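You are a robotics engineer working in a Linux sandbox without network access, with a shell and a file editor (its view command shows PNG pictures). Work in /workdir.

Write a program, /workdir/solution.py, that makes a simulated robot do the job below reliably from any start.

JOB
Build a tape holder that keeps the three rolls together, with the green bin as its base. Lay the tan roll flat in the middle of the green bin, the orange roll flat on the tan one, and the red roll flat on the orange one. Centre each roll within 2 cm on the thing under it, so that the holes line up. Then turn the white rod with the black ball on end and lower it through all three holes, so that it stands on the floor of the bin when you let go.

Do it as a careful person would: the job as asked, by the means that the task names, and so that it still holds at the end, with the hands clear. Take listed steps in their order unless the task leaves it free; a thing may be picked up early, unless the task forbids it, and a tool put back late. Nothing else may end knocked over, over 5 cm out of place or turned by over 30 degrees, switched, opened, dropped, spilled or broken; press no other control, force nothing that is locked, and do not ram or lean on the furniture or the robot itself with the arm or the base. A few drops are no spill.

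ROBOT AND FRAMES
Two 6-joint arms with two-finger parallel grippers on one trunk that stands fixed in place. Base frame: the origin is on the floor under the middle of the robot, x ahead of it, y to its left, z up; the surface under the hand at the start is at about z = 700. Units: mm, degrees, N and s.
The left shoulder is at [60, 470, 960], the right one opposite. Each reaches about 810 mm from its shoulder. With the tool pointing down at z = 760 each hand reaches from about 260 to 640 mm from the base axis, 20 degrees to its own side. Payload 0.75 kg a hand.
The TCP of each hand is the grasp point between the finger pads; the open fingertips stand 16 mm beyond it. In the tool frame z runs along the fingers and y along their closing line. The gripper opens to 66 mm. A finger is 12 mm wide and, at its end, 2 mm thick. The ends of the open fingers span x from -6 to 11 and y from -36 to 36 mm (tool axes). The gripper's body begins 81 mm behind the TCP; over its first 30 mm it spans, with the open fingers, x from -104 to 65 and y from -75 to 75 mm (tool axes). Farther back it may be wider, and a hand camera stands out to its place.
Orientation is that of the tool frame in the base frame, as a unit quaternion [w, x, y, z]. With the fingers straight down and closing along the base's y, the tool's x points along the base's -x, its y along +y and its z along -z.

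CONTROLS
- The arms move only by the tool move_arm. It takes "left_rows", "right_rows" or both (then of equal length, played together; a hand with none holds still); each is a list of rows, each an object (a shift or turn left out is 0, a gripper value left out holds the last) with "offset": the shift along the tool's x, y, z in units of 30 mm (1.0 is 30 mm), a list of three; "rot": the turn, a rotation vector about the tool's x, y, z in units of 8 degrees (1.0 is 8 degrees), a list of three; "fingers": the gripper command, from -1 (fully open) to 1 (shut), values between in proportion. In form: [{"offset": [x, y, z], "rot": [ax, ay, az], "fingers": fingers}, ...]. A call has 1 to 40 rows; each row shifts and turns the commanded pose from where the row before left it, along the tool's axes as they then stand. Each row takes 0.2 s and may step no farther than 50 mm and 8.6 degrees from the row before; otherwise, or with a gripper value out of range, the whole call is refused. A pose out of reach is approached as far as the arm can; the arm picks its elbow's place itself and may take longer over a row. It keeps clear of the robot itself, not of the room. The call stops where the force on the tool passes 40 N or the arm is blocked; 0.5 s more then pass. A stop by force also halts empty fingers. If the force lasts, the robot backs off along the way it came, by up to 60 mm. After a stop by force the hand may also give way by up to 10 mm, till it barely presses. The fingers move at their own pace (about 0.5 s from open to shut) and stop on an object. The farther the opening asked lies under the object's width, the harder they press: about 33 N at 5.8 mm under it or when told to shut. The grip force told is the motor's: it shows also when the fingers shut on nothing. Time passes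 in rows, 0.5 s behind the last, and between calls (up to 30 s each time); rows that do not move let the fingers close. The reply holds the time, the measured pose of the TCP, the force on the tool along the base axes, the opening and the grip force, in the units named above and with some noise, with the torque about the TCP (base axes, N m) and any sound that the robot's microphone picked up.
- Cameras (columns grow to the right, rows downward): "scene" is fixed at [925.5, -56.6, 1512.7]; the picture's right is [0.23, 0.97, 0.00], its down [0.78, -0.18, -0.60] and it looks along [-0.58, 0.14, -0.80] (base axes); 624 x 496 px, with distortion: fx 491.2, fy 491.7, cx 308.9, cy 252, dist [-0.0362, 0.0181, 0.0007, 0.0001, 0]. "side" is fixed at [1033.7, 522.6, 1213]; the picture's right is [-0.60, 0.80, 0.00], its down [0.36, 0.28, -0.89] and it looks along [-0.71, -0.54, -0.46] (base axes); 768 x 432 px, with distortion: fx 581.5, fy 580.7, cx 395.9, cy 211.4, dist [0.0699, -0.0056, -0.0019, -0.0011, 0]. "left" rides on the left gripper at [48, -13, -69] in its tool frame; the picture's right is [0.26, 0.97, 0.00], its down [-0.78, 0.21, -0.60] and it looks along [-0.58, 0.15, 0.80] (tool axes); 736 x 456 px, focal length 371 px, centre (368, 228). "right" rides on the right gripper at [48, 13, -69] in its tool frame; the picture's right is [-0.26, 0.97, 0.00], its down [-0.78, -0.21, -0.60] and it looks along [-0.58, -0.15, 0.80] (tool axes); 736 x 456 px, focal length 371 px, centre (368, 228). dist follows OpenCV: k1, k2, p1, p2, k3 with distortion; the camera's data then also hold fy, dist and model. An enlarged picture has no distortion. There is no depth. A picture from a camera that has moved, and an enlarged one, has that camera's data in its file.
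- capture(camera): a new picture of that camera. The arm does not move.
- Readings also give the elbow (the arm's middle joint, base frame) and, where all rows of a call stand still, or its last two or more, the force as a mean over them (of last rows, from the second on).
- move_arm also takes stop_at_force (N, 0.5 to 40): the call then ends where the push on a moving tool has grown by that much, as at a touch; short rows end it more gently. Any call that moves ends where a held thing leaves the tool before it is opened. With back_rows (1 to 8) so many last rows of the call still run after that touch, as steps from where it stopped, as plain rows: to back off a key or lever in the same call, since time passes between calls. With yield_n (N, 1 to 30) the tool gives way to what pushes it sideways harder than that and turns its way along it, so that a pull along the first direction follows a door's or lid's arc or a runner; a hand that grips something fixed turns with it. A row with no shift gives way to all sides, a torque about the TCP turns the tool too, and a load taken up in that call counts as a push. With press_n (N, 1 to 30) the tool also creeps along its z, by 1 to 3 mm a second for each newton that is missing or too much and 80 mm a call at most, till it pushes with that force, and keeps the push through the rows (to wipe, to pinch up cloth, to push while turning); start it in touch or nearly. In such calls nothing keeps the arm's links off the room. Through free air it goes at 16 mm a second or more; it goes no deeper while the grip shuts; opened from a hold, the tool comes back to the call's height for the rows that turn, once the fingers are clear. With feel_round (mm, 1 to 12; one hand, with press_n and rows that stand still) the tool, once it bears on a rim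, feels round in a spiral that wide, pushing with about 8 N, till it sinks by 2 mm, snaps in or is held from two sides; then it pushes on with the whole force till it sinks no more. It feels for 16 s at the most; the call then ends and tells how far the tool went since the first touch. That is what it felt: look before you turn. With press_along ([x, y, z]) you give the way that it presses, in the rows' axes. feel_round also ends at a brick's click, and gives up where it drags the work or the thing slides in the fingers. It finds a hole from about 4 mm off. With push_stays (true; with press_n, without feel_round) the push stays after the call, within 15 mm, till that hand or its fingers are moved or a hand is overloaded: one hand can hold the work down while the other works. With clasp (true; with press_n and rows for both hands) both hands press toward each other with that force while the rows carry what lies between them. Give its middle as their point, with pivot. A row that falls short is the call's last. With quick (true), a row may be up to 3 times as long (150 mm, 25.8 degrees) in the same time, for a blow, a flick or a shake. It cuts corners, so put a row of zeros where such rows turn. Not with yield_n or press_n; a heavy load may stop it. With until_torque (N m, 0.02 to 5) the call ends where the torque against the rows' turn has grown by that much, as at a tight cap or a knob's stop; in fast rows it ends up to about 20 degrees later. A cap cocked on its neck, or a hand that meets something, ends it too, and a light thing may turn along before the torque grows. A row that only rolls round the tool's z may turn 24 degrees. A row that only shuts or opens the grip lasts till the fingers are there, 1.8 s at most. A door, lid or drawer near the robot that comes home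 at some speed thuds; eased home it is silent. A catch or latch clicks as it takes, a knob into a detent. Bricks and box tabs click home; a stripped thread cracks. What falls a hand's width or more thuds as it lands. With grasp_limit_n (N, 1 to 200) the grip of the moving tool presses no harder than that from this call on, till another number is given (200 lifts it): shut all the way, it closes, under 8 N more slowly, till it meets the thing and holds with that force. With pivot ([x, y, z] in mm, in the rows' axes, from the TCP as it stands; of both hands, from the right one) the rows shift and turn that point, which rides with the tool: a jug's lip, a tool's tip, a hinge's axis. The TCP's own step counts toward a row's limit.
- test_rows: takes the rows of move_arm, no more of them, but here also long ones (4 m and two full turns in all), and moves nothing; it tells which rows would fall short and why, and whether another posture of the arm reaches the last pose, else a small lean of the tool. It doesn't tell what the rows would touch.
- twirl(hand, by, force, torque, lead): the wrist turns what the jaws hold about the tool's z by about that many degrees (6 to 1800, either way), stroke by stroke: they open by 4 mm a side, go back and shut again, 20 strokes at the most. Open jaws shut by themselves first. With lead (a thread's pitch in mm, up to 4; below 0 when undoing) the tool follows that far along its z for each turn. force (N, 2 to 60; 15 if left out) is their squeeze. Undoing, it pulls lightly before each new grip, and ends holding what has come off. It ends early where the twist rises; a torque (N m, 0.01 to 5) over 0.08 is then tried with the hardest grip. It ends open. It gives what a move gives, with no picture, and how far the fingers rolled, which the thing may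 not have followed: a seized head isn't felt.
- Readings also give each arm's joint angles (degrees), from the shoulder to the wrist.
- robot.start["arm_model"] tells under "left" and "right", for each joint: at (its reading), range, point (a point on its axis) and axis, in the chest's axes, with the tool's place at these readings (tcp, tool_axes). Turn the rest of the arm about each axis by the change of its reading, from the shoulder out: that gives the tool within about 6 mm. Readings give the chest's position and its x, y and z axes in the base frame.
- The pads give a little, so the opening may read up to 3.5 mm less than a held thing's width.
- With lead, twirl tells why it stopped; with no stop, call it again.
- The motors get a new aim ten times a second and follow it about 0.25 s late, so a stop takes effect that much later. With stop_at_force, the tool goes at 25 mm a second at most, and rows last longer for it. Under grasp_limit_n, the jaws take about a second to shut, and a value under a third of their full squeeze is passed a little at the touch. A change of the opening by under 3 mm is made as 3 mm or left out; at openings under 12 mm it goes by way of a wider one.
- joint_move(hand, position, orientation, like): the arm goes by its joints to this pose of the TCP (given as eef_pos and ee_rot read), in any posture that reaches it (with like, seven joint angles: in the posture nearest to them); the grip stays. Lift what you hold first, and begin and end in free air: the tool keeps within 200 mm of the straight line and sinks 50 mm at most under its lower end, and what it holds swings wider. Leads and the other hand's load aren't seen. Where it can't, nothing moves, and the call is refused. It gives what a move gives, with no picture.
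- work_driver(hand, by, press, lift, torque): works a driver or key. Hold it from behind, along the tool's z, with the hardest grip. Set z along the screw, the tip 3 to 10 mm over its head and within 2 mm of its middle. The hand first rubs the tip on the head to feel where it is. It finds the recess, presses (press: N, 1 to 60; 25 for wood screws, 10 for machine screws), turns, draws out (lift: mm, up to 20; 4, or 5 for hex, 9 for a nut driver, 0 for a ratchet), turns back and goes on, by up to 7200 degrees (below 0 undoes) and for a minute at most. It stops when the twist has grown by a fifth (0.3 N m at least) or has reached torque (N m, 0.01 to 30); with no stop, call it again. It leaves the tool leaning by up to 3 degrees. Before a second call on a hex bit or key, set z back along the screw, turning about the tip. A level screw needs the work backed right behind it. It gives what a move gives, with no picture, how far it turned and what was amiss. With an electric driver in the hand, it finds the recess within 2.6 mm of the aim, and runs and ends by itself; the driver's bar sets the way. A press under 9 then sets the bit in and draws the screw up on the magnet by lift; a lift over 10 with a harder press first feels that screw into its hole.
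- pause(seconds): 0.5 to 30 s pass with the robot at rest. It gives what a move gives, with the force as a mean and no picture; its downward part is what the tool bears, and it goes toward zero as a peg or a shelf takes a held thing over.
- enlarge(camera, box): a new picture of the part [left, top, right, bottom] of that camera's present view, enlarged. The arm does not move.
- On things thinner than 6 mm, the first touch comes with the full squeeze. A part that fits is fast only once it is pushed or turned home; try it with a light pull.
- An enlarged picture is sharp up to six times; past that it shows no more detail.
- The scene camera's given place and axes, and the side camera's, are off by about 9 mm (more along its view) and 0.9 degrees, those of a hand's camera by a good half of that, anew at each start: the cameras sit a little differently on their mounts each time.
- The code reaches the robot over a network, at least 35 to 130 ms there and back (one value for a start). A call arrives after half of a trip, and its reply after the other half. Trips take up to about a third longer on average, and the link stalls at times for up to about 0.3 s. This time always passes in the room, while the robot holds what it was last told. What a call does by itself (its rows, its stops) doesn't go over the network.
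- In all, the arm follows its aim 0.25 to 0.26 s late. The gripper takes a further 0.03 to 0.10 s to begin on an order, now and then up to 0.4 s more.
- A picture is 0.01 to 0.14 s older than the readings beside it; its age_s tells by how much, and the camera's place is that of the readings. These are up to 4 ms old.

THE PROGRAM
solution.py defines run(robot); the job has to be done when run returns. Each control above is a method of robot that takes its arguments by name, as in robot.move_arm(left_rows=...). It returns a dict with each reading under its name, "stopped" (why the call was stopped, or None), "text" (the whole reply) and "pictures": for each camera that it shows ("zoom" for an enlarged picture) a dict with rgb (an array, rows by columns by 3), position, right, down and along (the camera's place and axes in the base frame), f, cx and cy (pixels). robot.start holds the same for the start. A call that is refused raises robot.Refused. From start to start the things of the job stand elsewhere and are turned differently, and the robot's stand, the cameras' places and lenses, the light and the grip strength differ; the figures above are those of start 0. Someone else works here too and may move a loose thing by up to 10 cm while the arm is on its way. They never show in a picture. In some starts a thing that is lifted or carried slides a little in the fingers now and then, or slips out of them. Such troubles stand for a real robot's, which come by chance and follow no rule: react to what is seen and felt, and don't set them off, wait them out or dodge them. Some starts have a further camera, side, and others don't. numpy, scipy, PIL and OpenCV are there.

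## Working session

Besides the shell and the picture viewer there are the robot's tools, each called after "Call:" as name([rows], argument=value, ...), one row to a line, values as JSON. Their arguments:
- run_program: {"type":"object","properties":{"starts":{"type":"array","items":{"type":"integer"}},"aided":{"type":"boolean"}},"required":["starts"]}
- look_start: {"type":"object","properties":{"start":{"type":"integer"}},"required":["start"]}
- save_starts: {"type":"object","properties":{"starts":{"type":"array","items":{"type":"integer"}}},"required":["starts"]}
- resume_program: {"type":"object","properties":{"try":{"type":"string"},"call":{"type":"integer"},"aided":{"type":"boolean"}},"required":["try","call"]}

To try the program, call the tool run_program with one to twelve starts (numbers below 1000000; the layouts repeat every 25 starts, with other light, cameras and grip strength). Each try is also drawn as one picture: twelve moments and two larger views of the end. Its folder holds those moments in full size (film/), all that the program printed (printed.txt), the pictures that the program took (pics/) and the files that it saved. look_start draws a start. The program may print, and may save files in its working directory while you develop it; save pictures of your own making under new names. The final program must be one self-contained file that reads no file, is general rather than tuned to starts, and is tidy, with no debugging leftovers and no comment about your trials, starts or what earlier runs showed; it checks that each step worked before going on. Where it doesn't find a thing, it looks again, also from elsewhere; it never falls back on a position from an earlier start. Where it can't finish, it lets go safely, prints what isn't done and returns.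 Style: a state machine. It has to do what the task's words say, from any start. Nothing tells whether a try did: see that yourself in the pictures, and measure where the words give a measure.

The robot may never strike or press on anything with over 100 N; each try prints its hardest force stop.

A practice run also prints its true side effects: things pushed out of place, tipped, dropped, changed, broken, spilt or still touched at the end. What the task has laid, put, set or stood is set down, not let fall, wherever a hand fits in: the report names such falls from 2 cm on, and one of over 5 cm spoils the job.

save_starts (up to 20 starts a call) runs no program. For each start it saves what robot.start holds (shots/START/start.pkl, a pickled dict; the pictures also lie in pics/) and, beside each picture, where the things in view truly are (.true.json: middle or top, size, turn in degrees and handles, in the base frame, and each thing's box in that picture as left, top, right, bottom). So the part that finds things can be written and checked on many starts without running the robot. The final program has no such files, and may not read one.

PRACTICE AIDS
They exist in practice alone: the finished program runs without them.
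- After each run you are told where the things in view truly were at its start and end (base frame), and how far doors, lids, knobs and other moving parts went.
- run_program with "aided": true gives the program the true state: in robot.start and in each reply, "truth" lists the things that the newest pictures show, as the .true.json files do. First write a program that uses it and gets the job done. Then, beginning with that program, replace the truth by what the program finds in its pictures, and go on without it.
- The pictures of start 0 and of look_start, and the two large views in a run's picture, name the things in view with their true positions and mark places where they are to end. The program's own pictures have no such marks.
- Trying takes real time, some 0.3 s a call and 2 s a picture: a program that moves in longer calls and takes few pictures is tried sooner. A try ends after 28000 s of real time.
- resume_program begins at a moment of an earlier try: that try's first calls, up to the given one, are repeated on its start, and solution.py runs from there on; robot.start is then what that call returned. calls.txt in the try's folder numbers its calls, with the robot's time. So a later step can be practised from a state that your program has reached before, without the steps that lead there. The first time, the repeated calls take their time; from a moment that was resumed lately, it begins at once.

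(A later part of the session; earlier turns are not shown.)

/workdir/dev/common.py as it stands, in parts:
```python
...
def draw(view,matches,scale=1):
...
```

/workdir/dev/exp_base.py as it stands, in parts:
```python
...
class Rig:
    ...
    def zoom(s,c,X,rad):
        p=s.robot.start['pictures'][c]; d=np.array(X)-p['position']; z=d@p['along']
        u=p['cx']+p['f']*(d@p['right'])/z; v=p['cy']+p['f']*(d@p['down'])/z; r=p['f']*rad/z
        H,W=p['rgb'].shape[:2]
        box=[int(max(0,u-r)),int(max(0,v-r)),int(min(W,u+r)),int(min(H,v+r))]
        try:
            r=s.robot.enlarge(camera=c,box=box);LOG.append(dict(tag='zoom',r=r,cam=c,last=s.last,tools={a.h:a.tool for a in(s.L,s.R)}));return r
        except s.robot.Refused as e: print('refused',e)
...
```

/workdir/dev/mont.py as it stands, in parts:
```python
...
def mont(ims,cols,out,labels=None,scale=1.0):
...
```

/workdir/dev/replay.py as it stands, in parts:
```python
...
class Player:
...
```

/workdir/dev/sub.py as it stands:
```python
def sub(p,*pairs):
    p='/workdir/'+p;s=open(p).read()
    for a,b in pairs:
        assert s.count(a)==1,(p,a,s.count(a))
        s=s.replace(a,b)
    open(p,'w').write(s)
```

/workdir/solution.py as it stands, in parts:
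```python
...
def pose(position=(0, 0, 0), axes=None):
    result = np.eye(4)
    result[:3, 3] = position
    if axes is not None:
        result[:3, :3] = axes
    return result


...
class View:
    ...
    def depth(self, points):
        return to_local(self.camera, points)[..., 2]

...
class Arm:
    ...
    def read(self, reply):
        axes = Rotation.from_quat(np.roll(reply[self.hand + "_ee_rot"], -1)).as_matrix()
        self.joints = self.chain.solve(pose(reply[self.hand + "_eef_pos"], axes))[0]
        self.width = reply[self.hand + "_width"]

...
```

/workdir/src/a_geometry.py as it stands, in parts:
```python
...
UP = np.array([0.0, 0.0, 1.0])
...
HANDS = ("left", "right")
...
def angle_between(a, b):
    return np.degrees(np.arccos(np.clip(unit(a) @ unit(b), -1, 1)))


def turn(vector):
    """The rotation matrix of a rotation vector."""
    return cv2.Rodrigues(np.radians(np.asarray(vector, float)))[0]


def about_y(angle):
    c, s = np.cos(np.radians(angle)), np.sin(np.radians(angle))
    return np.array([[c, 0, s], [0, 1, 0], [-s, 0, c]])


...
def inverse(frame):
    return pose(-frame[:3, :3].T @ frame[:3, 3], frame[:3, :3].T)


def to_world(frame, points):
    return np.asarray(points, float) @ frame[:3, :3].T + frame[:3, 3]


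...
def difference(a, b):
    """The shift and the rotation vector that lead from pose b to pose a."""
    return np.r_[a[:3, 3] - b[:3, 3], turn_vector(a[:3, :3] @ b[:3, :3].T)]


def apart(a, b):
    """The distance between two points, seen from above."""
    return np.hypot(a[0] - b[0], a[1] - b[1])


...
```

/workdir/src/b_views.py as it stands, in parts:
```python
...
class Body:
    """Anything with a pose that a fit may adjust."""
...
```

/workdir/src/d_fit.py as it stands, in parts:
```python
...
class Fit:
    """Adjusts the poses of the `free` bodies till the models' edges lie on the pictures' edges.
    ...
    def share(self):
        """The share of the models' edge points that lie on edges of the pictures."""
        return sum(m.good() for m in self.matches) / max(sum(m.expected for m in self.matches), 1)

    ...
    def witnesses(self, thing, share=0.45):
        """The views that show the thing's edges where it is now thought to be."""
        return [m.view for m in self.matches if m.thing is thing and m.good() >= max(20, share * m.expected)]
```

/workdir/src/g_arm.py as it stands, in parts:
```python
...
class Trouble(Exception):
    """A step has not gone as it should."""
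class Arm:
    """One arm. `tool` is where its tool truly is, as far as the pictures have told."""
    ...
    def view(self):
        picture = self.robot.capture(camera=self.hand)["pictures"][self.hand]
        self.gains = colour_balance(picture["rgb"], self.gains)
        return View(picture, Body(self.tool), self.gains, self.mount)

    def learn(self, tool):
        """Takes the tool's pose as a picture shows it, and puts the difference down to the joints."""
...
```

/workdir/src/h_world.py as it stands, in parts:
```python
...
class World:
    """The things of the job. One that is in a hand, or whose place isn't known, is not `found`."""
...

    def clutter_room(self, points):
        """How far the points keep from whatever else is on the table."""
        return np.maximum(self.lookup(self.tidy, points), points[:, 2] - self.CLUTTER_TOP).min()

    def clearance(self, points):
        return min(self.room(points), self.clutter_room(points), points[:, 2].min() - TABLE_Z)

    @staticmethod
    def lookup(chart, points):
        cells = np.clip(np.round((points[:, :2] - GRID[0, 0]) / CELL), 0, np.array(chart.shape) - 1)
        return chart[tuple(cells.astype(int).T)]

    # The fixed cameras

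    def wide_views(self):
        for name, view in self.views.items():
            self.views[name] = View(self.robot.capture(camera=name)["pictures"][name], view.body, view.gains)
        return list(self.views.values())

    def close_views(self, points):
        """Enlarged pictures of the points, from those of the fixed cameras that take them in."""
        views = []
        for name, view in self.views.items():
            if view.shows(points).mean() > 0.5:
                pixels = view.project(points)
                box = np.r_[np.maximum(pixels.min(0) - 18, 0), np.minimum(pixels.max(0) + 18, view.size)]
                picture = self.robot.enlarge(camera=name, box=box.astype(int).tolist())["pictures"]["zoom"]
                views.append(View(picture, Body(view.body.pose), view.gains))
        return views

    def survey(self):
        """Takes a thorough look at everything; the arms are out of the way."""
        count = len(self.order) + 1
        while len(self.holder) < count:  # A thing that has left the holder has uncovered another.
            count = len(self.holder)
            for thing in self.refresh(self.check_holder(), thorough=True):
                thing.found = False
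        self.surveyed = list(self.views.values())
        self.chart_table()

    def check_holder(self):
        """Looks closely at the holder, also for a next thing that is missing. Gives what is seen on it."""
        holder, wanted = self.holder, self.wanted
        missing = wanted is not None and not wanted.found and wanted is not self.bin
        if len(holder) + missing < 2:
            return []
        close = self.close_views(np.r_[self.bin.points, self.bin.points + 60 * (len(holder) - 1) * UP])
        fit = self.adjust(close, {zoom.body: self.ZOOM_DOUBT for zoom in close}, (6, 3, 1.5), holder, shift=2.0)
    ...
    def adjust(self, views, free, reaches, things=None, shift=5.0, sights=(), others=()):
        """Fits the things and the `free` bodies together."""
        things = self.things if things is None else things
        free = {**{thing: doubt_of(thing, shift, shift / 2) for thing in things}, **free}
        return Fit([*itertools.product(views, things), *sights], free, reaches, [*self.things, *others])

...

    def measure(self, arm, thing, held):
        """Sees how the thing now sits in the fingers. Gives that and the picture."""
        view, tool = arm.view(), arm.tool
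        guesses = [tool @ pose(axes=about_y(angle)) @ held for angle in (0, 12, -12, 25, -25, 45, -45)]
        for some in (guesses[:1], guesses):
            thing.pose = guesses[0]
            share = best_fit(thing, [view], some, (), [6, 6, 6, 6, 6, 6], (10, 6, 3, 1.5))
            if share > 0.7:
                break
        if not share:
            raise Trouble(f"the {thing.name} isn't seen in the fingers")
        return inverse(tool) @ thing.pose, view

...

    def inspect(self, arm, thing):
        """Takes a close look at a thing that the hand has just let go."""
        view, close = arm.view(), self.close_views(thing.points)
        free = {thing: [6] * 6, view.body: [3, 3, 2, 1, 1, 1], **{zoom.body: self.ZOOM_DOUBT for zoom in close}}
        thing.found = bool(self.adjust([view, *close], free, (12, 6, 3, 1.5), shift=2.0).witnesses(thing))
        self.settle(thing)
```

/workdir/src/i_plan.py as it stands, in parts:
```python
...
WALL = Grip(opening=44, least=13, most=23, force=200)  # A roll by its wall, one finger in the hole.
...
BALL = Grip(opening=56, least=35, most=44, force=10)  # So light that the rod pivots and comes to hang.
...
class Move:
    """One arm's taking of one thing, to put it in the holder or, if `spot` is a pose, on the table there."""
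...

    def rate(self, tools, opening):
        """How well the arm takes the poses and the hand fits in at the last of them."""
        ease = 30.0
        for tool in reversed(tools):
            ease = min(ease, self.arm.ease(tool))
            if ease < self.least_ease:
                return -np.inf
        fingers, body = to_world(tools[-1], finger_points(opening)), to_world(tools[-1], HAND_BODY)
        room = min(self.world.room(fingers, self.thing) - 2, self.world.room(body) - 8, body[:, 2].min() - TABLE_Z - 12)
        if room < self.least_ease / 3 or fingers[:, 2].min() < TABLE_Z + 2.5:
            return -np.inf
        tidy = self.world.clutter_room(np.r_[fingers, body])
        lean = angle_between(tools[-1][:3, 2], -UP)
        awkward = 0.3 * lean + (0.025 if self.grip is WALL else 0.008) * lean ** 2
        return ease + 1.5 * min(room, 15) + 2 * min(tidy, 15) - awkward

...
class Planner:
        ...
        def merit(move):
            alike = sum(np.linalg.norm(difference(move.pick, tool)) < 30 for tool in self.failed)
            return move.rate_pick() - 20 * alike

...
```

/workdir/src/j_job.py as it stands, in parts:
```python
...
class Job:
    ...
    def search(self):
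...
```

```bash
cd /workdir && cat dev/t12.py; ls shots | wc -l; ls shots | tr '\n' ' '
```

```text
import sys;sys.path.insert(0,'/workdir/dev')
from t11 import *
def desc(m):
    if m is None: return 'NONE'
    a=m.arm;c=a.coordinates(m.pick);s=f"{a.hand[0]} pick r{c[0]:.0f} spin{c[3]:.0f} lean{c[4]:.0f},{c[5]:.0f} e{a.ease(m.pick):.0f}"
    if m.hanging:
        merit,h=m.best_hang();return s+f' hang {h} merit {merit:.0f}'
    m.choose_drop(m.pick);w=m.way_down();d=a.coordinates(w[-1])
    return s+f" -> r{d[0]:.0f} spin{d[3]:.0f} e{min(a.ease(t) for t in w):.0f}"+(f' SPOT{m.spot[:2,3]}' if m.spot is not None else '')
for n in map(int,sys.argv[1:]):
    r=Fake(n);W=World(r);W.survey()
    sh=(r.T['bin'].position-W.bin.position)*[1,1,0]
    for b in(*W.things,*(v.body for v in W.views.values())): b.pose=moved(b.pose,sh)
    W.chart_table();arms=[Arm(r,h) for h in HANDS]
    for th in W.order[1:]:
        cells=np.linalg.norm(GRID-th.position[:2],axis=-1)<95
        for k in range(3):
            t0=time.time();m=Planner(W,arms,[]).choose(th)
            print(n,th.name[:3],desc(m),'%.0fs'%(time.time()-t0))
            if m is None or m.spot is None: break
            th.pose=m.spot
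        th.pose=pose(W.seat(th));th.laid=True
        b=((W.bare>0)|cells).astype(np.uint8)
        b&=np.max([table_area(v) for v in W.views.values()],axis=0);W.bare=CELL*cv2.distanceTransform(b,cv2.DIST_L2,3)
33
0 1 10 11 12 13 14 15 16 17 18 19 2 20 21 22 23 24 25 26 27 28 29 3 30 31 32 4 5 6 7 8 9 
```

```bash
cd /workdir/dev && cat > dump.py <<'EOF'
"""dump inputs of measure / relate calls from recorded runs"""
from replay import *
import io,contextlib
def dump(d):
    ns={};exec(compile(open(d+'/solution.py').read(),'sol','exec'),ns);cases=[]
    W=ns['World'];depth=[0]
    def hook(name):
        f=getattr(W,name)
        def g(self,arm,thing,held):
            c=None
            if not depth[0]:
                c=dict(run=d,kind=name,n=self.robot.n,hand=arm.hand,thing=thing.name,held=held.copy(),
                   things=[(t.pose.copy(),t.found,t.laid) for t in self.order],views={k:(v.body.pose.copy(),v.gains) for k,v in self.views.items()},
                   arm={k:getattr(arm,k) for k in('offsets','remainder','joints','gains','mount','width')})
                cases.append(c)
            depth[0]+=1
            try: r=f(self,arm,thing,held)
            finally:
                depth[0]-=1
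                if c is not None: c['truth']=dict(self.robot.truth);c['old']=thing.pose.copy();c['oldbin']=self.bin.pose.copy()
            return r
        setattr(W,name,g)
    hook('measure');hook('relate')
    with contextlib.redirect_stdout(io.StringIO()):
        try: ns['run'](Player(d))
        except Stop as e: pass
    pickle.dump(cases,open(d+'/cases.pkl','wb'));print(d,len(cases),cases[-1]['n'],flush=True)
os.chdir('/workdir')
for d in sys.argv[1:]: dump(d)
EOF
cd /workdir; export OMP_NUM_THREADS=1; (python3 dev/dump.py runs/015_start13 runs/015_start10 runs/014_start0 runs/014_start4 runs/014_start8 runs/015_start2 runs/015_start3 > /tmp/d1.txt 2>&1 &) ; python3 dev/dump.py runs/014_start5 runs/015_start9 runs/015_start14 runs/015_start6 runs/015_start7 runs/015_start11 runs/015_start12; sleep 20; cat /tmp/d1.txt
```

```text
runs/014_start5 30 295
runs/015_start9 33 244
runs/015_start14 33 266
runs/015_start6 19 172
runs/015_start7 23 179
runs/015_start11 19 167
runs/015_start12 21 174
runs/015_start13 41 309
runs/015_start10 20 194
runs/014_start0 20 184
runs/014_start4 17 173
runs/014_start8 24 211
runs/015_start2 21 170
runs/015_start3 23 201
```

```bash
cd /workdir/dev && cat > cases.py <<'EOF'
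from replay import *
import re
_P={}
def load(runs=None,thing=None,kind=None):
    for f in sorted(glob.glob('/workdir/runs/*/cases.pkl')):
        if runs and not any(re.search(r,f) for r in runs): continue
        for c in pickle.load(open(f,'rb')):
            if (thing is None or thing in c['thing']) and (kind is None or kind==c['kind']): yield c
def build(c):
    d='/workdir/'+c['run']
    if d not in _P:
        _P.clear();P=Player(d);_P[d]=P,World(P),{h:Arm(P,h) for h in HANDS}
    P,W,arms=_P[d];P.n=c['n'];a=arms[c['hand']]
    for t,(p,f,l) in zip(W.order,c['things']): t.pose,t.found,t.laid=p.copy(),f,l
    for k,(p,g) in c['views'].items(): W.views[k].body.pose=p.copy();W.views[k].gains=g
    for k,v in c['arm'].items(): setattr(a,k,v)
    return P,W,a,next(t for t in W.order if t.name==c['thing'])
def err(c,t,frame,binpose):
    T=c['truth'];tt=T[t.name];g=np.array(T['green bin']['centre'])-binpose[:3,3]-30*UP
    ax=frame[:3,:3]@t.AXIS
    tilt=np.degrees(np.arcsin(ax[2])) if isinstance(t,Rod) else 90-abs(90-angle_between(ax,UP))
    tr=90-abs(90-tt['tilt']) if tt['tilt']<=180 else tt['tilt']
    return frame[:3,3]+g-tt['centre'],abs(tilt)-abs(tr)
EOF
cat > c1.py <<'EOF'
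from cases import *
for c in load(sys.argv[1:],kind=None):
    P,W,a,t=build(c);view=a.view();view.body.pose=np.eye(4);held=c['held'];res=[]
    if isinstance(t,Rod) and abs(to_world(held,[82,0,0])).max()<20:
        ball=to_world(held,[82,0,0])
        gs=[pose(ball,turn([x,y,0]))@pose(-ball)@held for x in(0,12,-12) for y in(0,12,-12,25,-25)]
    else: gs=[pose([0,0,z],about_y(an))@held for z in(0,10,20,30) for an in(0,15,-15,30,-30)]
    t0=time.time()
    for g in gs:
        t.pose=g;f=Fit([(view,t)],{t:[6,3,8,4,8,4] if isinstance(t,Roll) else [6]*6},(10,6,3,1.5));res.append((f.merit(),f.share(),t.pose))
    b=max(range(len(res)),key=lambda i:res[i][0]);d=difference(res[b][2],res[0][2])
    ax=lambda p:p[:3,:3]@t.AXIS
    da=angle_between(ax(res[b][2]),ax(res[0][2]))
    if np.linalg.norm(d[:3])>2 or da>2 or res[0][1]<0.75: print(c['run'][5:],c['n'],c['kind'][0],t.name[:3],'first %.0f %.2f best %d %.0f %.2f'%(res[0][0],res[0][1],b,res[b][0],res[b][1]),'d',d[:3].round(1),'%.0f'%da,res[b][2][:3,3].round(),(ax(res[b][2])*57).round(),'%.1fs'%(time.time()-t0))
EOF
export OMP_NUM_THREADS=1; (python3 c1.py 015_start1 > /tmp/c1.txt 2>&1 &); python3 c1.py 014_ '015_start[2-9]'; sleep 5; cat /tmp/c1.txt
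```

```text
014_start0 20 m tan first 72 0.70 best 9 79 0.73 d [-0.8  0.3  0.3] 1 [-2. 45. 11.] [ 10.  -1. -56.] 0.6s
014_start0 49 r tan first 76 1.00 best 3 76 0.99 d [ 2.3 -0.7 -2.7] 2 [  3. -45.   4.] [ -2.   1. -57.] 0.5s
014_start0 171 m rod first 60 0.72 best 0 60 0.72 d [0. 0. 0.] 0 [-23.  -7.  81.] [ 14.   5. -55.] 0.3s
014_start0 176 r rod first 60 0.71 best 0 60 0.71 d [0. 0. 0.] 0 [-23.  -9.  80.] [ 14.   6. -55.] 0.3s
014_start0 180 r rod first 42 0.66 best 0 42 0.66 d [0. 0. 0.] 0 [-23.  -9.  80.] [ 14.   6. -55.] 0.3s
014_start0 184 r rod first 27 0.57 best 0 27 0.57 d [0. 0. 0.] 0 [-23. -10.  80.] [ 14.   7. -55.] 0.3s
014_start4 45 r tan first 85 0.74 best 7 87 0.74 d [-0.2  0.1  0.1] 0 [ 1. 46. 12.] [-10.  -0. -56.] 0.7s
014_start4 128 r red first 130 0.74 best 1 131 0.75 d [ 0.  0. -0.] 0 [ -0. -45.   8.] [ -0.   0. -57.] 0.8s
014_start4 132 r red first 129 0.74 best 10 132 0.75 d [-0. -0.  0.] 0 [ -0. -45.   8.] [ -0.   0. -57.] 0.7s
014_start4 159 m rod first 58 0.85 best 1 60 0.86 d [ 2.6 -0.2  2.3] 2 [-53.  -1.  67.] [ 37.   2. -43.] 0.3s
014_start4 173 r rod first 42 0.72 best 0 42 0.72 d [0. 0. 0.] 0 [-55.   1.  65.] [ 39.   1. -42.] 0.3s
014_start5 15 m tan first 117 0.69 best 7 117 0.69 d [-0.  0.  0.] 0 [-3. 45. 12.] [  1.   0. -57.] 0.7s
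014_start5 36 r tan first 95 0.73 best 4 100 0.77 d [-0.1  0.  -0. ] 0 [-3. 45. 12.] [  1.   0. -57.] 0.8s
014_start5 62 m ora first 69 0.87 best 19 103 0.98 d [-1.5 -2.6  6.1] 5 [ 4. 43. 37.] [  0.   3. -57.] 0.5s
014_start5 96 m ora first 61 0.73 best 8 62 0.76 d [ 1.5  0.3 -1.4] 1 [-0. 44.  4.] [ -1.  -1. -57.] 0.5s
014_start5 144 m ora first 72 0.78 best 15 78 0.83 d [-0.7  1.   1.8] 2 [ -4. -43.  14.] [ 10.  -1. -56.] 0.5s
014_start5 243 r red first 102 0.74 best 2 104 0.74 d [-0.1  0.   0.1] 0 [ 1. 45.  6.] [  0.  -1. -57.] 0.7s
014_start8 83 r ora first 76 0.82 best 11 82 0.76 d [0.7 1.6 2.3] 4 [  0. -43.  15.] [  8.  -2. -56.] 0.6s
014_start8 87 r ora first 75 0.77 best 8 85 0.79 d [1.5 0.9 1.3] 4 [  1. -43.  14.] [  6.  -1. -57.] 0.6s
014_start8 198 r rod first 44 0.74 best 0 44 0.74 d [0. 0. 0.] 0 [-33.  -4.  78.] [ 21.   3. -53.] 0.3s
014_start8 211 r rod first 35 0.66 best 0 35 0.66 d [0. 0. 0.] 0 [-35.  -5.  78.] [ 21.   4. -53.] 0.3s
015_start2 32 r tan first 64 0.84 best 10 69 0.90 d [-0.9  0.8  1.9] 2 [  0. -43.   9.] [  1.  -2. -57.] 0.6s
015_start2 113 r red first 98 0.75 best 1 101 0.77 d [ 0.1  0.  -0.1] 0 [ -3. -44.   6.] [  1.   0. -57.] 0.8s
015_start2 149 m rod first 53 0.81 best 5 54 0.82 d [ 1.  -6.3 -0.2] 4 [-43. -12.  71.] [ 29.   8. -48.] 0.3s
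015_start2 170 r rod first 33 0.64 best 0 33 0.64 d [0. 0. 0.] 0 [-42.  -9.  73.] [ 28.   7. -49.] 0.3s
015_start3 22 r tan first 29 0.57 best 17 81 0.85 d [ 1.   1.7 10.2] 8 [  1. -43.  32.] [  3.  -1. -57.] 0.6s
015_start3 26 r tan first 35 0.63 best 15 93 0.93 d [ 1.3  3.6 16.6] 16 [  1. -43.  33.] [  3.  -0. -57.] 0.5s
015_start3 30 r tan first 63 0.80 best 17 90 0.89 d [-2.3  3.4  8.6] 8 [  1. -43.  33.] [  4.  -0. -57.] 0.6s
015_start3 38 r tan first 82 0.89 best 9 84 0.85 d [-1.8 -0.1  1.5] 2 [ -0. -43.  34.] [  5.  -0. -57.] 0.6s
015_start3 83 r ora first 33 0.42 best 2 183 0.86 d [-5.6 -0.4  8.1] 8 [ -2. -46.  34.] [  3.   1. -57.] 0.8s
015_start3 184 m rod first 37 0.54 best 0 37 0.54 d [0. 0. 0.] 0 [ 3. -0. 83.] [  0.   1. -57.] 0.3s
015_start3 189 r rod first 44 0.59 best 0 44 0.59 d [0. 0. 0.] 0 [ 4. -1. 83.] [ -1.   1. -57.] 0.4s
015_start3 193 r rod first 54 0.66 best 0 54 0.66 d [0. 0. 0.] 0 [ 3.  0. 83.] [  1.   1. -57.] 0.4s
015_start3 197 r rod first 38 0.57 best 0 38 0.57 d [0. 0. 0.] 0 [ 1.  1. 83.] [  1.   0. -57.] 0.4s
015_start3 201 r rod first 25 0.51 best 0 25 0.51 d [0. 0. 0.] 0 [ 1.  5. 83.] [  1.  -2. -57.] 0.4s
015_start6 74 m ora first 72 0.92 best 3 78 1.00 d [ 1.8  0.6 -2.3] 2 [ 4. 45.  5.] [ -2.  -1. -57.] 0.6s
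015_start6 155 m rod first 48 0.65 best 0 48 0.65 d [0. 0. 0.] 0 [-19.  -2.  81.] [ 14.   3. -55.] 0.3s
015_start6 160 r rod first 48 0.66 best 0 48 0.66 d [0. 0. 0.] 0 [-18.  -2.  81.] [ 14.   3. -55.] 0.3s
015_start6 164 r rod first 57 0.71 best 0 57 0.71 d [0. 0. 0.] 0 [-18.  -2.  81.] [ 14.   3. -55.] 0.3s
015_start6 168 r rod first 47 0.69 best 0 47 0.69 d [0. 0. 0.] 0 [-18.  -2.  81.] [ 14.   3. -55.] 0.3s
015_start6 172 r rod first 34 0.62 best 0 34 0.62 d [0. 0. 0.] 0 [-20.  -3.  81.] [ 14.   3. -55.] 0.3s
015_start7 112 m red first 84 0.98 best 12 88 0.99 d [-1.  -0.8  1.9] 2 [-4. 43. 14.] [ 11.   1. -56.] 0.6s
015_start7 124 r red first 83 0.98 best 15 84 0.97 d [-1.1 -1.1  2.3] 2 [-4. 43. 15.] [ 10.   2. -56.] 0.6s
015_start7 174 r rod first 44 0.74 best 0 44 0.74 d [0. 0. 0.] 0 [-55.  -0.  61.] [ 39.   1. -42.] 0.4s
015_start7 179 r rod first 29 0.60 best 0 29 0.60 d [0. 0. 0.] 0 [-55.   0.  61.] [ 39.   0. -41.] 0.4s
015_start9 17 m tan first 78 0.71 best 8 79 0.71 d [ 0.1 -0.  -0. ] 0 [ 2. 44.  7.] [  0.  -0. -57.] 0.8s
015_start9 66 r ora first 79 0.73 best 2 80 0.73 d [-0.  0.  0.] 0 [-2. 44.  7.] [  0.   0. -57.] 0.8s
015_start9 70 r ora first 84 0.77 best 7 89 0.73 d [-0.9 -1.1  2.4] 3 [-2. 43.  9.] [  0.   3. -57.] 0.9s
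015_start9 101 m red first 85 1.00 best 17 88 1.00 d [-2.  -1.4  3. ] 4 [-7. 43. 18.] [ 21.   2. -53.] 0.5s
015_start9 103 m red first 84 0.99 best 12 88 1.00 d [-1.4 -1.   2. ] 3 [-6. 43. 18.] [ 20.   1. -53.] 0.6s
015_start9 105 m red first 84 0.99 best 12 88 1.00 d [-1.3 -1.   2. ] 3 [-6. 43. 18.] [ 20.   1. -53.] 0.6s
015_start9 107 m red first 84 0.99 best 12 88 1.00 d [-1.3 -1.   2. ] 3 [-6. 43. 18.] [ 20.   1. -53.] 0.6s
015_start9 227 m rod first 44 0.59 best 5 48 0.61 d [-1.6 -2.5 -0.3] 2 [-13.  -8.  82.] [  4.   5. -57.] 0.3s
015_start9 232 r rod first 58 0.69 best 0 58 0.69 d [0. 0. 0.] 0 [-17.  -7.  81.] [  7.   5. -56.] 0.3s
015_start9 236 r rod first 62 0.71 best 2 64 0.72 d [-0.6  0.1 -0. ] 0 [-18.  -7.  81.] [  7.   5. -56.] 0.4s
015_start9 240 r rod first 42 0.65 best 0 42 0.65 d [0. 0. 0.] 0 [-17.  -7.  81.] [  7.   5. -56.] 0.3s
015_start9 244 r rod first 29 0.59 best 0 29 0.59 d [0. 0. 0.] 0 [-18.  -7.  81.] [  7.   5. -56.] 0.3s
015_start10 28 m tan first 114 0.75 best 1 116 0.75 d [ 0.  0. -0.] 0 [ -2. -45.   9.] [  8.   2. -56.] 0.7s
015_start10 74 r ora first 95 0.60 best 0 95 0.60 d [0. 0. 0.] 0 [ -0. -45.  14.] [ -1.  -1. -57.] 0.8s
015_start10 78 r ora first 104 0.64 best 4 105 0.64 d [-0.1 -0.   0. ] 0 [ -0. -45.  14.] [ -0.  -1. -57.] 0.7s
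015_start10 86 r ora first 142 0.73 best 4 143 0.74 d [-0. -0.  0.] 0 [ -0. -46.  14.] [ -1.  -0. -57.] 0.7s
015_start10 116 r red first 113 0.64 best 1 114 0.65 d [ 0.  0. -0.] 0 [ -1. -45.  14.] [ -1.  -0. -57.] 0.7s
015_start10 120 r red first 119 0.67 best 2 120 0.67 d [-0. -0.  0.] 0 [ -1. -46.  14.] [ -1.  -0. -57.] 0.8s
015_start10 124 r red first 121 0.67 best 0 121 0.67 d [0. 0. 0.] 0 [ -1. -46.  14.] [ -1.  -0. -57.] 0.7s
015_start10 189 m rod first 47 0.61 best 5 52 0.64 d [-0.2 -0.2 -0. ] 0 [-8. -2. 85.] [  5.   0. -57.] 0.3s
015_start10 194 r rod first 10 0.29 best 6 57 0.67 d [  4.1 -15.8  -0.3] 10 [ -4. -14.  82.] [  3.   8. -56.] 0.3s
015_start11 24 m tan first 82 0.67 best 10 84 0.67 d [-0.  0.  0.] 0 [ 1. 45.  7.] [ -0.  -1. -57.] 0.8s
015_start11 76 r ora first 49 0.79 best 1 53 0.86 d [ 1.6  0.2 -1.3] 2 [ 0. 44.  5.] [ -1.  -0. -57.] 0.5s
015_start11 163 r rod first 40 0.65 best 0 40 0.65 d [0. 0. 0.] 0 [-11.  -3.  83.] [  5.   2. -57.] 0.3s
015_start11 167 r rod first 26 0.57 best 0 26 0.57 d [0. 0. 0.] 0 [-10.  -3.  83.] [  4.   2. -57.] 0.3s
015_start12 71 r ora first 39 0.73 best 6 40 0.75 d [ 0.1 -0.3  0.4] 1 [ 3. 44.  8.] [ -1.   0. -57.] 0.5s
015_start12 75 r ora first 36 0.71 best 6 37 0.75 d [ 1.1 -0.2 -0.6] 1 [ 4. 44.  7.] [ -2.   0. -57.] 0.5s
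015_start12 80 r ora first 45 0.83 best 5 45 0.82 d [-2.3 -0.7  3. ] 2 [ 4. 43.  8.] [ -3.   1. -57.] 0.6s
015_start12 152 m rod first 58 0.85 best 5 60 0.86 d [-0.2 -3.7 -0.4] 2 [-51.  -5.  71.] [ 36.   5. -44.] 0.3s
015_start12 165 r rod first 44 0.74 best 0 44 0.74 d [0. 0. 0.] 0 [-51.  -9.  69.] [ 35.   8. -44.] 0.3s
015_start12 170 r rod first 41 0.71 best 0 41 0.71 d [0. 0. 0.] 0 [-51.  -9.  69.] [ 35.   8. -44.] 0.3s
015_start12 174 r rod first 33 0.64 best 0 33 0.64 d [0. 0. 0.] 0 [-51.  -8.  69.] [ 35.   7. -44.] 0.3s
015_start13 87 r ora first 49 0.63 best 19 122 0.97 d [-2.6 -4.3  9.4] 8 [-6. 41. 38.] [  5.   4. -57.] 0.5s
015_start13 91 m ora first 37 0.51 best 10 122 0.96 d [-2.9 -7.7 18.3] 19 [-6. 41. 38.] [  5.   4. -57.] 0.5s
015_start13 93 m ora first 45 0.63 best 12 120 0.95 d [-3.1 -7.8 18.5] 20 [-6. 41. 38.] [  5.   4. -57.] 0.6s
015_start13 95 m ora first 34 0.47 best 6 41 0.55 d [ 0.3 -1.   4.2] 4 [-3. 48. 23.] [  3. -13. -55.] 0.5s
015_start13 99 r ora first 48 0.68 best 16 136 0.99 d [-6.1 -5.6 17.3] 12 [-4. 43. 36.] [  1.   0. -57.] 0.5s
015_start13 103 r ora first 62 0.78 best 5 134 0.99 d [-1.4 -5.2 12.4] 13 [-4. 43. 36.] [  1.   0. -57.] 0.5s
015_start13 107 r ora first 69 0.81 best 3 139 0.98 d [-0.9 -4.4 10.5] 11 [-4. 43. 36.] [  0.  -0. -57.] 0.5s
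015_start13 111 r ora first 75 0.82 best 8 137 0.99 d [-0.8 -3.8  8.2] 9 [-4. 43. 36.] [  1.   0. -57.] 0.6s
015_start13 165 r ora first 70 0.73 best 3 71 0.74 d [ 0.7  0.1 -0.5] 1 [-2. 43. 12.] [  8.  -0. -56.] 0.5s
015_start13 169 r ora first 70 0.74 best 1 70 0.75 d [ 0.3  0.  -0.2] 0 [-3. 43. 12.] [  9.  -0. -56.] 0.5s
015_start13 173 r ora first 67 0.71 best 8 69 0.73 d [ 0.5  0.  -0.4] 1 [-2. 43. 12.] [  8.  -0. -56.] 0.5s
015_start13 177 r ora first 66 0.70 best 3 68 0.71 d [ 0.7  0.1 -0.5] 1 [-2. 43. 12.] [  8.  -0. -56.] 0.5s
015_start13 289 m rod first 40 0.57 best 1 43 0.58 d [ 0.5 -0.2  0.1] 0 [-6.  3. 80.] [  4.  -2. -57.] 0.3s
015_start13 291 m rod first 17 0.44 best 1 40 0.58 d [12.4 -0.8  1.2] 7 [-15.   3.  79.] [ 10.  -1. -56.] 0.3s
015_start13 296 r rod first 52 0.66 best 0 52 0.66 d [0. 0. 0.] 0 [-16.   3.  79.] [ 11.  -1. -56.] 0.3s
015_start13 300 r rod first 53 0.68 best 0 53 0.68 d [0. 0. 0.] 0 [-15.   2.  79.] [ 11.  -1. -56.] 0.4s
015_start13 304 r rod first 39 0.59 best 0 39 0.59 d [0. 0. 0.] 0 [-17.   4.  79.] [ 12.  -2. -56.] 0.4s
015_start13 309 r rod first 31 0.59 best 0 31 0.59 d [0. 0. 0.] 0 [-18.   4.  79.] [ 12.  -2. -56.] 0.3s
015_start14 89 r ora first 63 0.98 best 7 70 0.99 d [-1.3 -1.4  3.2] 3 [-3. 43. 29.] [  8.   1. -56.] 0.5s
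015_start14 93 r ora first 63 0.98 best 11 72 1.00 d [-0.8 -2.4  5.2] 5 [-3. 43. 28.] [  6.   1. -57.] 0.5s
015_start14 97 r ora first 59 0.98 best 6 66 1.00 d [-0.5 -2.   4. ] 4 [-3. 43. 28.] [  6.   1. -57.] 0.6s
015_start14 101 r ora first 53 0.98 best 6 59 1.00 d [ 1.2 -1.6  2.5] 5 [-1. 43. 27.] [  3.   1. -57.] 0.5s
015_start14 105 r ora first 54 0.98 best 5 61 1.00 d [-1.2 -1.4  3.1] 3 [-3. 43. 28.] [  7.   1. -57.] 0.6s
015_start14 131 m red first 68 0.99 best 7 71 1.00 d [-0.9 -0.8  1.6] 2 [-5. 43. 18.] [ 20.   1. -53.] 0.5s
015_start14 135 r red first 62 0.97 best 15 67 1.00 d [-1.1 -1.4  2.7] 3 [-5. 42. 20.] [ 20.   2. -53.] 0.5s
015_start14 140 r red first 62 0.97 best 12 67 0.99 d [-1.6 -1.4  2.8] 4 [-6. 42. 20.] [ 21.   2. -53.] 0.5s
015_start14 220 r rod first 21 0.71 best 2 28 0.85 d [-1.5 -0.7 -1.9] 6 [1. 1. 5.] [57. -0.  2.] 0.3s
015_start14 248 m rod first 58 0.85 best 6 68 0.80 d [ 3.3 -7.3  0.7] 5 [-31.  -6.  87.] [ 18.   5. -54.] 0.3s
015_start14 253 r rod first 49 0.71 best 5 60 0.78 d [ 1.9 -4.8  0.3] 3 [-34. -11.  88.] [ 19.   8. -53.] 0.3s
015_start14 266 r rod first 43 0.73 best 0 43 0.73 d [0. 0. 0.] 0 [-34. -10.  88.] [ 19.   7. -53.] 0.4s
```

```bash
cd /workdir/dev && cat > /tmp/e1.py <<'EOF'
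import sys;sys.path.insert(0,'/workdir/dev')
from sub import sub
s=open('/workdir/src/h_world.py').read()
a=s.index('    def measure(self');b=s.index('    def inspect(self')
new='''    @staticmethod
    def measure(arm, thing, guesses):
        """Sees how the thing sits in the fingers, from guesses in the tool's frame. Gives that and the picture."""
        view, options = arm.view(), []
        view.body.pose = np.eye(4)
        for thing.pose in guesses:
            fit = Fit([(view, thing)], {thing: [6, 2, 8, 4, 8, 4]}, (10, 6, 3, 1.5))
            if fit.witnesses(thing, share=0.4):
                options.append((fit.merit(), thing.pose))
        held = max(options, key=lambda option: option[0])[1] if options else guesses[0]
        view.body.pose, thing.pose = arm.tool, arm.tool @ held
        if not options:
            raise Trouble(f"the {thing.name} isn't seen in the fingers")
        return held, view

    def relate(self, arm, thing, guesses):
        """Sees how the held thing sits in the fingers and where it is among the others. Gives the former."""
        held, view = self.measure(arm, thing, guesses)
        near = [other for other in self.things if apart(other.position, thing.position) < 120]
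        close = self.close_views(np.vstack([other.points for other in (thing, *near)]))
        zooms = {zoom.body: self.ZOOM_DOUBT for zoom in close}
        view.body, view.mount = thing, inverse(held) @ arm.mount  # At first, hand and thing move as one.
        self.adjust([view, *close], {thing: [6, 6, 4, 1.5, 1.5, 1.5], **zooms}, (12, 6, 3), shift=2.0, others=[thing],
                    sights=[(zoom, thing) for zoom in close])
        view.body, view.mount = Body(thing.pose @ inverse(held)), arm.mount
        fit = self.adjust([view, *close], {thing: [3] * 6, view.body: [3, 3, 3, 1, 1, 1], **zooms}, (4, 2, 1.5),
                          [*self.things, thing], shift=2.0, others=[thing])
        if near and not any(fit.witnesses(other, share=0.35) for other in near):
            raise Trouble(f"what is under the {thing.name} isn't seen where it was")
        arm.learn(view.body.pose)
        return inverse(view.body.pose) @ thing.pose

'''
open('/workdir/src/h_world.py','w').write(s[:a]+new+s[b:])
sub('src/i_plan.py',('''    def rate(self, tools, opening):''','''    def guesses(self):
        """How the thing may sit in the fingers by now: as last seen, or turned and slid in them."""
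        if self.grip is BALL:
            turns = itertools.product((0, 12, -12), (0, 12, -12, 25, -25), [0])
            return [pose(axes=turn(vector)) @ self.held for vector in turns]
        slides = itertools.product((0, 10, 20, 30), (0, 15, -15, 30, -30, 50, -50))
        return [self.held] + [pose(z * UP, about_y(angle)) @ inverse(self.grasp) for z, angle in slides]

    def rate(self, tools, opening):'''))
EOF
python3 /tmp/e1.py; cat > c2.py <<'EOF'
from cases import *
rows=[]
for c in load(sys.argv[1:]):
    P,W,a,t=build(c);held=c['held']
    m=Move.__new__(Move);m.held=held;m.grip=BALL if isinstance(t,Rod) and abs(to_world(held,[82,0,0])).max()<20 else WALL
    if c['kind']=='measure' and (not rows or True) and abs(abs(held[1,3])-44.6)<0.05 or (isinstance(t,Rod) and c['kind']=='measure'): nominal=held
    m.grasp=inverse(nominal)
    if c['kind']!='relate': continue
    tool0=a.tool
    try: h=W.relate(a,t,m.guesses())
    except Trouble as e: print(c['run'],c['n'],e);continue
    e1,t1=err(c,t,t.pose,W.bin.pose);e0,t0=err(c,t,c['old'],c['oldbin'])
    spot=apart(t.position,W.bin.position)>60
    rows.append((isinstance(t,Rod),spot,*e0,t0,*e1,t1))
    if max(np.linalg.norm(e1),np.linalg.norm(e0))>4 or max(abs(t1),abs(t0))>2.5: print(c['run'][5:],c['n'],t.name[:3],'S'*spot,'old',e0.round(1),'%.1f'%t0,'new',e1.round(1),'%.1f'%t1,'held',h[:3,3].round(),(h[:3,:3]@t.AXIS*57).round())
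r=np.array(rows)
for k in(0,1):
    m=(r[:,0]==k)&(r[:,1]==0);print('rod' if k else 'roll',m.sum(),'median|old|',np.median(abs(r[m,2:6]),0),'new',np.median(abs(r[m,6:]),0),'rms',np.sqrt((r[m,2:6]**2).mean(0)),np.sqrt((r[m,6:]**2).mean(0)))
EOF
export OMP_NUM_THREADS=1; (python3 c2.py 015_start1 > /tmp/c1.txt 2>&1 &); python3 c2.py 014_ '015_start[2-9]'; sleep 2; cat /tmp/c1.txt
```

```text
Traceback (most recent call last):
  File "/workdir/dev/c2.py", line 15, in <module>
    if max(np.linalg.norm(e1),np.linalg.norm(e0))>4 or max(abs(t1),abs(t0))>2.5: print(c['run'][5:],c['n'],t.name[:3],'S'*spot,'old',e0.round(1),'%.1f'%t0,'new',e1.round(1),'%.1f'%t1,'held',h[:3,3].round(),(h[:3,:3]@t.AXIS*57).round())
                                                                                                                      ~~~^~~~~
TypeError: can't multiply sequence by non-int of type 'numpy.bool'Traceback (most recent call last):
  File "/workdir/dev/c2.py", line 15, in <module>
    if max(np.linalg.norm(e1),np.linalg.norm(e0))>4 or max(abs(t1),abs(t0))>2.5: print(c['run'][5:],c['n'],t.name[:3],'S'*spot,'old',e0.round(1),'%.1f'%t0,'new',e1.round(1),'%.1f'%t1,'held',h[:3,3].round(),(h[:3,:3]@t.AXIS*57).round())
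                                                                                                                      ~~~^~~~~
TypeError: can't multiply sequence by non-int of type 'numpy.bool'
```

```bash
cd /workdir/dev && grep -n "def guesses\|def relate\|def measure" ../src/*.py && sed -i "s/'S'\*spot/'S'*int(spot)/" c2.py && export OMP_NUM_THREADS=1; cd /workdir/dev; (python3 c2.py 015_start1 > /tmp/c1.txt 2>&1 &); python3 c2.py 014_ '015_start[2-9]'; sleep 8; cat /tmp/c1.txt
```

```text
../src/h_world.py:259:    def measure(arm, thing, guesses):
../src/h_world.py:273:    def relate(self, arm, thing, guesses):
../src/i_plan.py:78:    def guesses(self):
014_start5 286 rod  old [ 0.1 -2.4 -2.5] -0.2 new [ 0.3 -2.2 -3.4] -0.3 held [-38.  -1.  72.] [ 27.   1. -50.]
014_start8 153 rod S old [ 0.4 -1.3  1.2] -11.0 new [ 0.4 -1.4  1.2] -10.9 held [2. 0. 5.] [56.  0. 11.]
014_start8 157 rod S old [ 0.2 -1.   1. ] -12.8 new [ -5.1  -7.1 -11.1] 18.5 held [ 8.  2. 16.] [ 53.  -6. -21.]
014_start8 161 rod S old [ 0.6 -0.5  1. ] -12.8 new [ 0.6 -0.4  1. ] -12.8 held [2. 0. 5.] [56.  0. 12.]
014_start8 166 rod S old [ 0.7 -0.8  0.1] -11.7 new [ 0.7 -0.8  0.1] -11.7 held [3. 0. 5.] [56.  0. 12.]
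015_start2 154 rod  old [ 0.6 -1.3  0.1] -2.8 new [ 1.2 -1.3 -1.4] -3.3 held [-42.  -8.  73.] [ 28.   6. -49.]
015_start3 22 tan  old [-3.7  1.7 17.4] 14.1 new [ 0.5 -0.1  0.4] 0.2 held [  2. -43.  32.] [  3.  -1. -57.]
015_start3 26 tan  old [-3.7 -0.   6.4] -6.4 new [0.4 0.1 0.7] 0.3 held [  1. -43.  32.] [  3.  -1. -57.]
015_start3 30 tan  old [-3.5  1.9  3.4] -5.9 new [-0.2 -0.3  0.5] -0.1 held [  1. -43.  32.] [  3.  -1. -57.]
015_start3 189 rod  old [-1.3 -2.6 -1.9] -3.5 new [-1.8 -2.9 -2.1] -2.8 held [ 3. -0. 83.] [ -0.   1. -57.]
015_start3 193 rod  old [-0.8 -2.4 -1.7] 1.0 new [-1.5 -2.9 -2.4] 2.2 held [ 3. -0. 83.] [  0.   1. -57.]
015_start3 201 rod  old [-0.2 -4.9 -0.5] -3.2 new [-0.1 -0.4 -0.6] -0.8 held [ 1.  1. 83.] [  1.   0. -57.]
015_start6 172 rod  old [ 0.7  1.1 -1.2] -1.2 new [-1.5  3.7 -1.1] -2.8 held [-22.  -1.  81.] [ 16.   2. -55.]
roll 106 median|old| [0.34 0.43 0.46 0.23] new [0.31 0.39 0.45 0.22] rms [0.78 0.6  1.92 1.64] [0.48 0.58 0.58 0.3 ]
rod 35 median|old| [0.53 0.95 1.42 0.58] new [0.42 0.9  1.26 0.47] rms [0.69 1.42 1.72 1.1 ] [0.69 1.31 1.73 1.09]
015_start10 153 rod S old [-2.4 -0.8  2.6] -5.2 new [-2.1 -1.1  0.7] -5.4 held [4. 1. 4.] [-57.  -0.   2.]
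015_start10 157 rod S old [-2.1 -2.3  1.9] -4.3 new [-2.  -1.8  1.9] -4.2 held [3. 0. 3.] [-57.  -0.   3.]
015_start10 162 rod S old [-2.2 -1.3  0.8] -3.8 new [-2.2 -1.   0.8] -3.8 held [3. 0. 3.] [-57.  -0.   5.]
015_start10 194 rod  old [ 7.4 15.4 -7.4] -11.0 new [-0.6  0.7 -5.8] -4.7 held [ -7. -13.  82.] [  5.   8. -56.]
015_start12 157 rod  old [-13.2   4.8   3.6] -1.2 new [-2.  -2.5  5.8] -3.4 held [-51. -13.  68.] [ 35.  10. -44.]
015_start12 161 rod  old [-0.6 -0.2  4.2] 0.3 new [-6.6  0.9  3.2] -0.4 held [-51.  -8.  69.] [ 35.   7. -44.]
015_start13 87 ora  old [ 6.5  1.4 14. ] 20.1 new [ 0.1 -0.2  0. ] 0.5 held [-6. 41. 38.] [  5.   4. -57.]
015_start13 99 ora S old [4.8 2.6 3.7] -7.6 new [ 0.   0.9 -0.3] -0.4 held [-4. 43. 36.] [  2.   1. -57.]
015_start13 103 ora S old [ 2.3  0.9 -2.5] -11.1 new [-0.5  0.4 -0.5] -0.0 held [-4. 43. 36.] [  1.   1. -57.]
015_start14 174 rod S old [-0.9  0.7  0.8] -22.8 new [-1.2  0.5  0.8] -22.9 held [1. 1. 5.] [ 56.  -2. -10.]
015_start14 178 rod S old [-0.7 -1.9  0.3] -23.0 new [-0.6 -2.   0.2] -22.9 held [1. 1. 5.] [ 56.  -2. -10.]
015_start14 182 rod S old [-1.3 -1.6  0.4] -22.6 new [-1.3 -1.9  0.2] -22.6 held [2. 1. 5.] [ 56.  -2. -10.]
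015_start14 187 rod S old [-1.  -1.2  0.2] -21.2 new [-1.  -1.3  0.3] -21.1 held [2. 1. 5.] [56. -2. -8.]
015_start14 192 rod S old [-0.8 -1.   0.4] -20.1 new [-0.8 -0.9  0.4] -20.1 held [1. 1. 5.] [57. -2. -5.]
015_start14 200 rod S old [-1.4 -1.4  0.7] -20.9 new [-1.4 -1.6  0.6] -20.9 held [1. 1. 5.] [57. -1. -4.]
015_start14 210 rod S old [-0.9  0.3  0.7] -22.0 new [-0.9  0.   0.6] -22.0 held [1. 1. 5.] [57. -1. -3.]
015_start14 215 rod S old [-1.6 -0.7  1.2] -21.8 new [-1.5 -0.7  1.1] -21.9 held [1. 1. 5.] [57. -1. -3.]
015_start14 220 rod S old [-0.9  0.1 -0.6] -21.8 new [-1.2  0.1  1.2] -20.5 held [1. 1. 5.] [57. -1. -0.]
015_start14 253 rod  old [-3.5  1.1 -1.6] -0.9 new [ 2.8 -1.9 -1.5] -4.1 held [-33. -12.  88.] [ 19.   9. -53.]
roll 59 median|old| [0.31 0.36 0.27 0.22] new [0.29 0.34 0.29 0.17] rms [1.04 0.66 1.9  2.65] [0.48 0.69 0.47 0.27]
rod 17 median|old| [0.6  0.54 1.65 0.55] new [0.59 0.48 1.45 0.49] rms [3.81 4.03 2.72 2.79] [1.91 1.03 2.55 1.83]
```

```bash
cd /workdir/dev && cat > c3.py <<'EOF'
from cases import *
ims=[]
for spec in sys.argv[1:]:
    run,n=spec.split(':')
    c=next(c for c in load([run+'/']) if c['n']==int(n))
    P,W,a,t=build(c);held=c['held']
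    m=Move.__new__(Move);m.held=held;m.grip=BALL;m.grasp=inverse(held)
    fits=[];adj=W.adjust
    W.adjust=lambda *x,**k:fits.append(adj(*x,**k)) or fits[-1]
    W.relate(a,t,m.guesses());del W.adjust
    print(spec,err(c,t,t.pose,W.bin.pose),c['truth']['rod'],t.axis)
    f=fits[-1];vs=list(dict.fromkeys(mm.view for mm in f.matches))
    ims+=[draw(v,f.matches) for v in vs[:2]]
mont(ims,2,'/tmp/m.png')
EOF
python3 c3.py 015_start12:161 015_start14:253
```

```text
015_start12:161 (array([-6.62,  0.91,  3.16]), np.float64(-0.4455275486809427)) {'name': 'downrod', 'centre': [392.0, -45.0, 965.0], 'size': [200.0, 42.0, 42.0], 'yaw': -134.0, 'tilt': 88, 'foot_top_z': [864.0, 1066.0]} [-0.04 -0.01  1.  ]
015_start14:253 (array([ 2.8 , -1.9 , -1.54]), np.float64(-4.0581588023332245)) {'name': 'downrod', 'centre': [432.0, 67.0, 986.0], 'size': [200.0, 42.0, 42.0], 'yaw': -146.0, 'tilt': 85, 'foot_top_z': [883.0, 1089.0]} [-0.14 -0.08  0.99]
```

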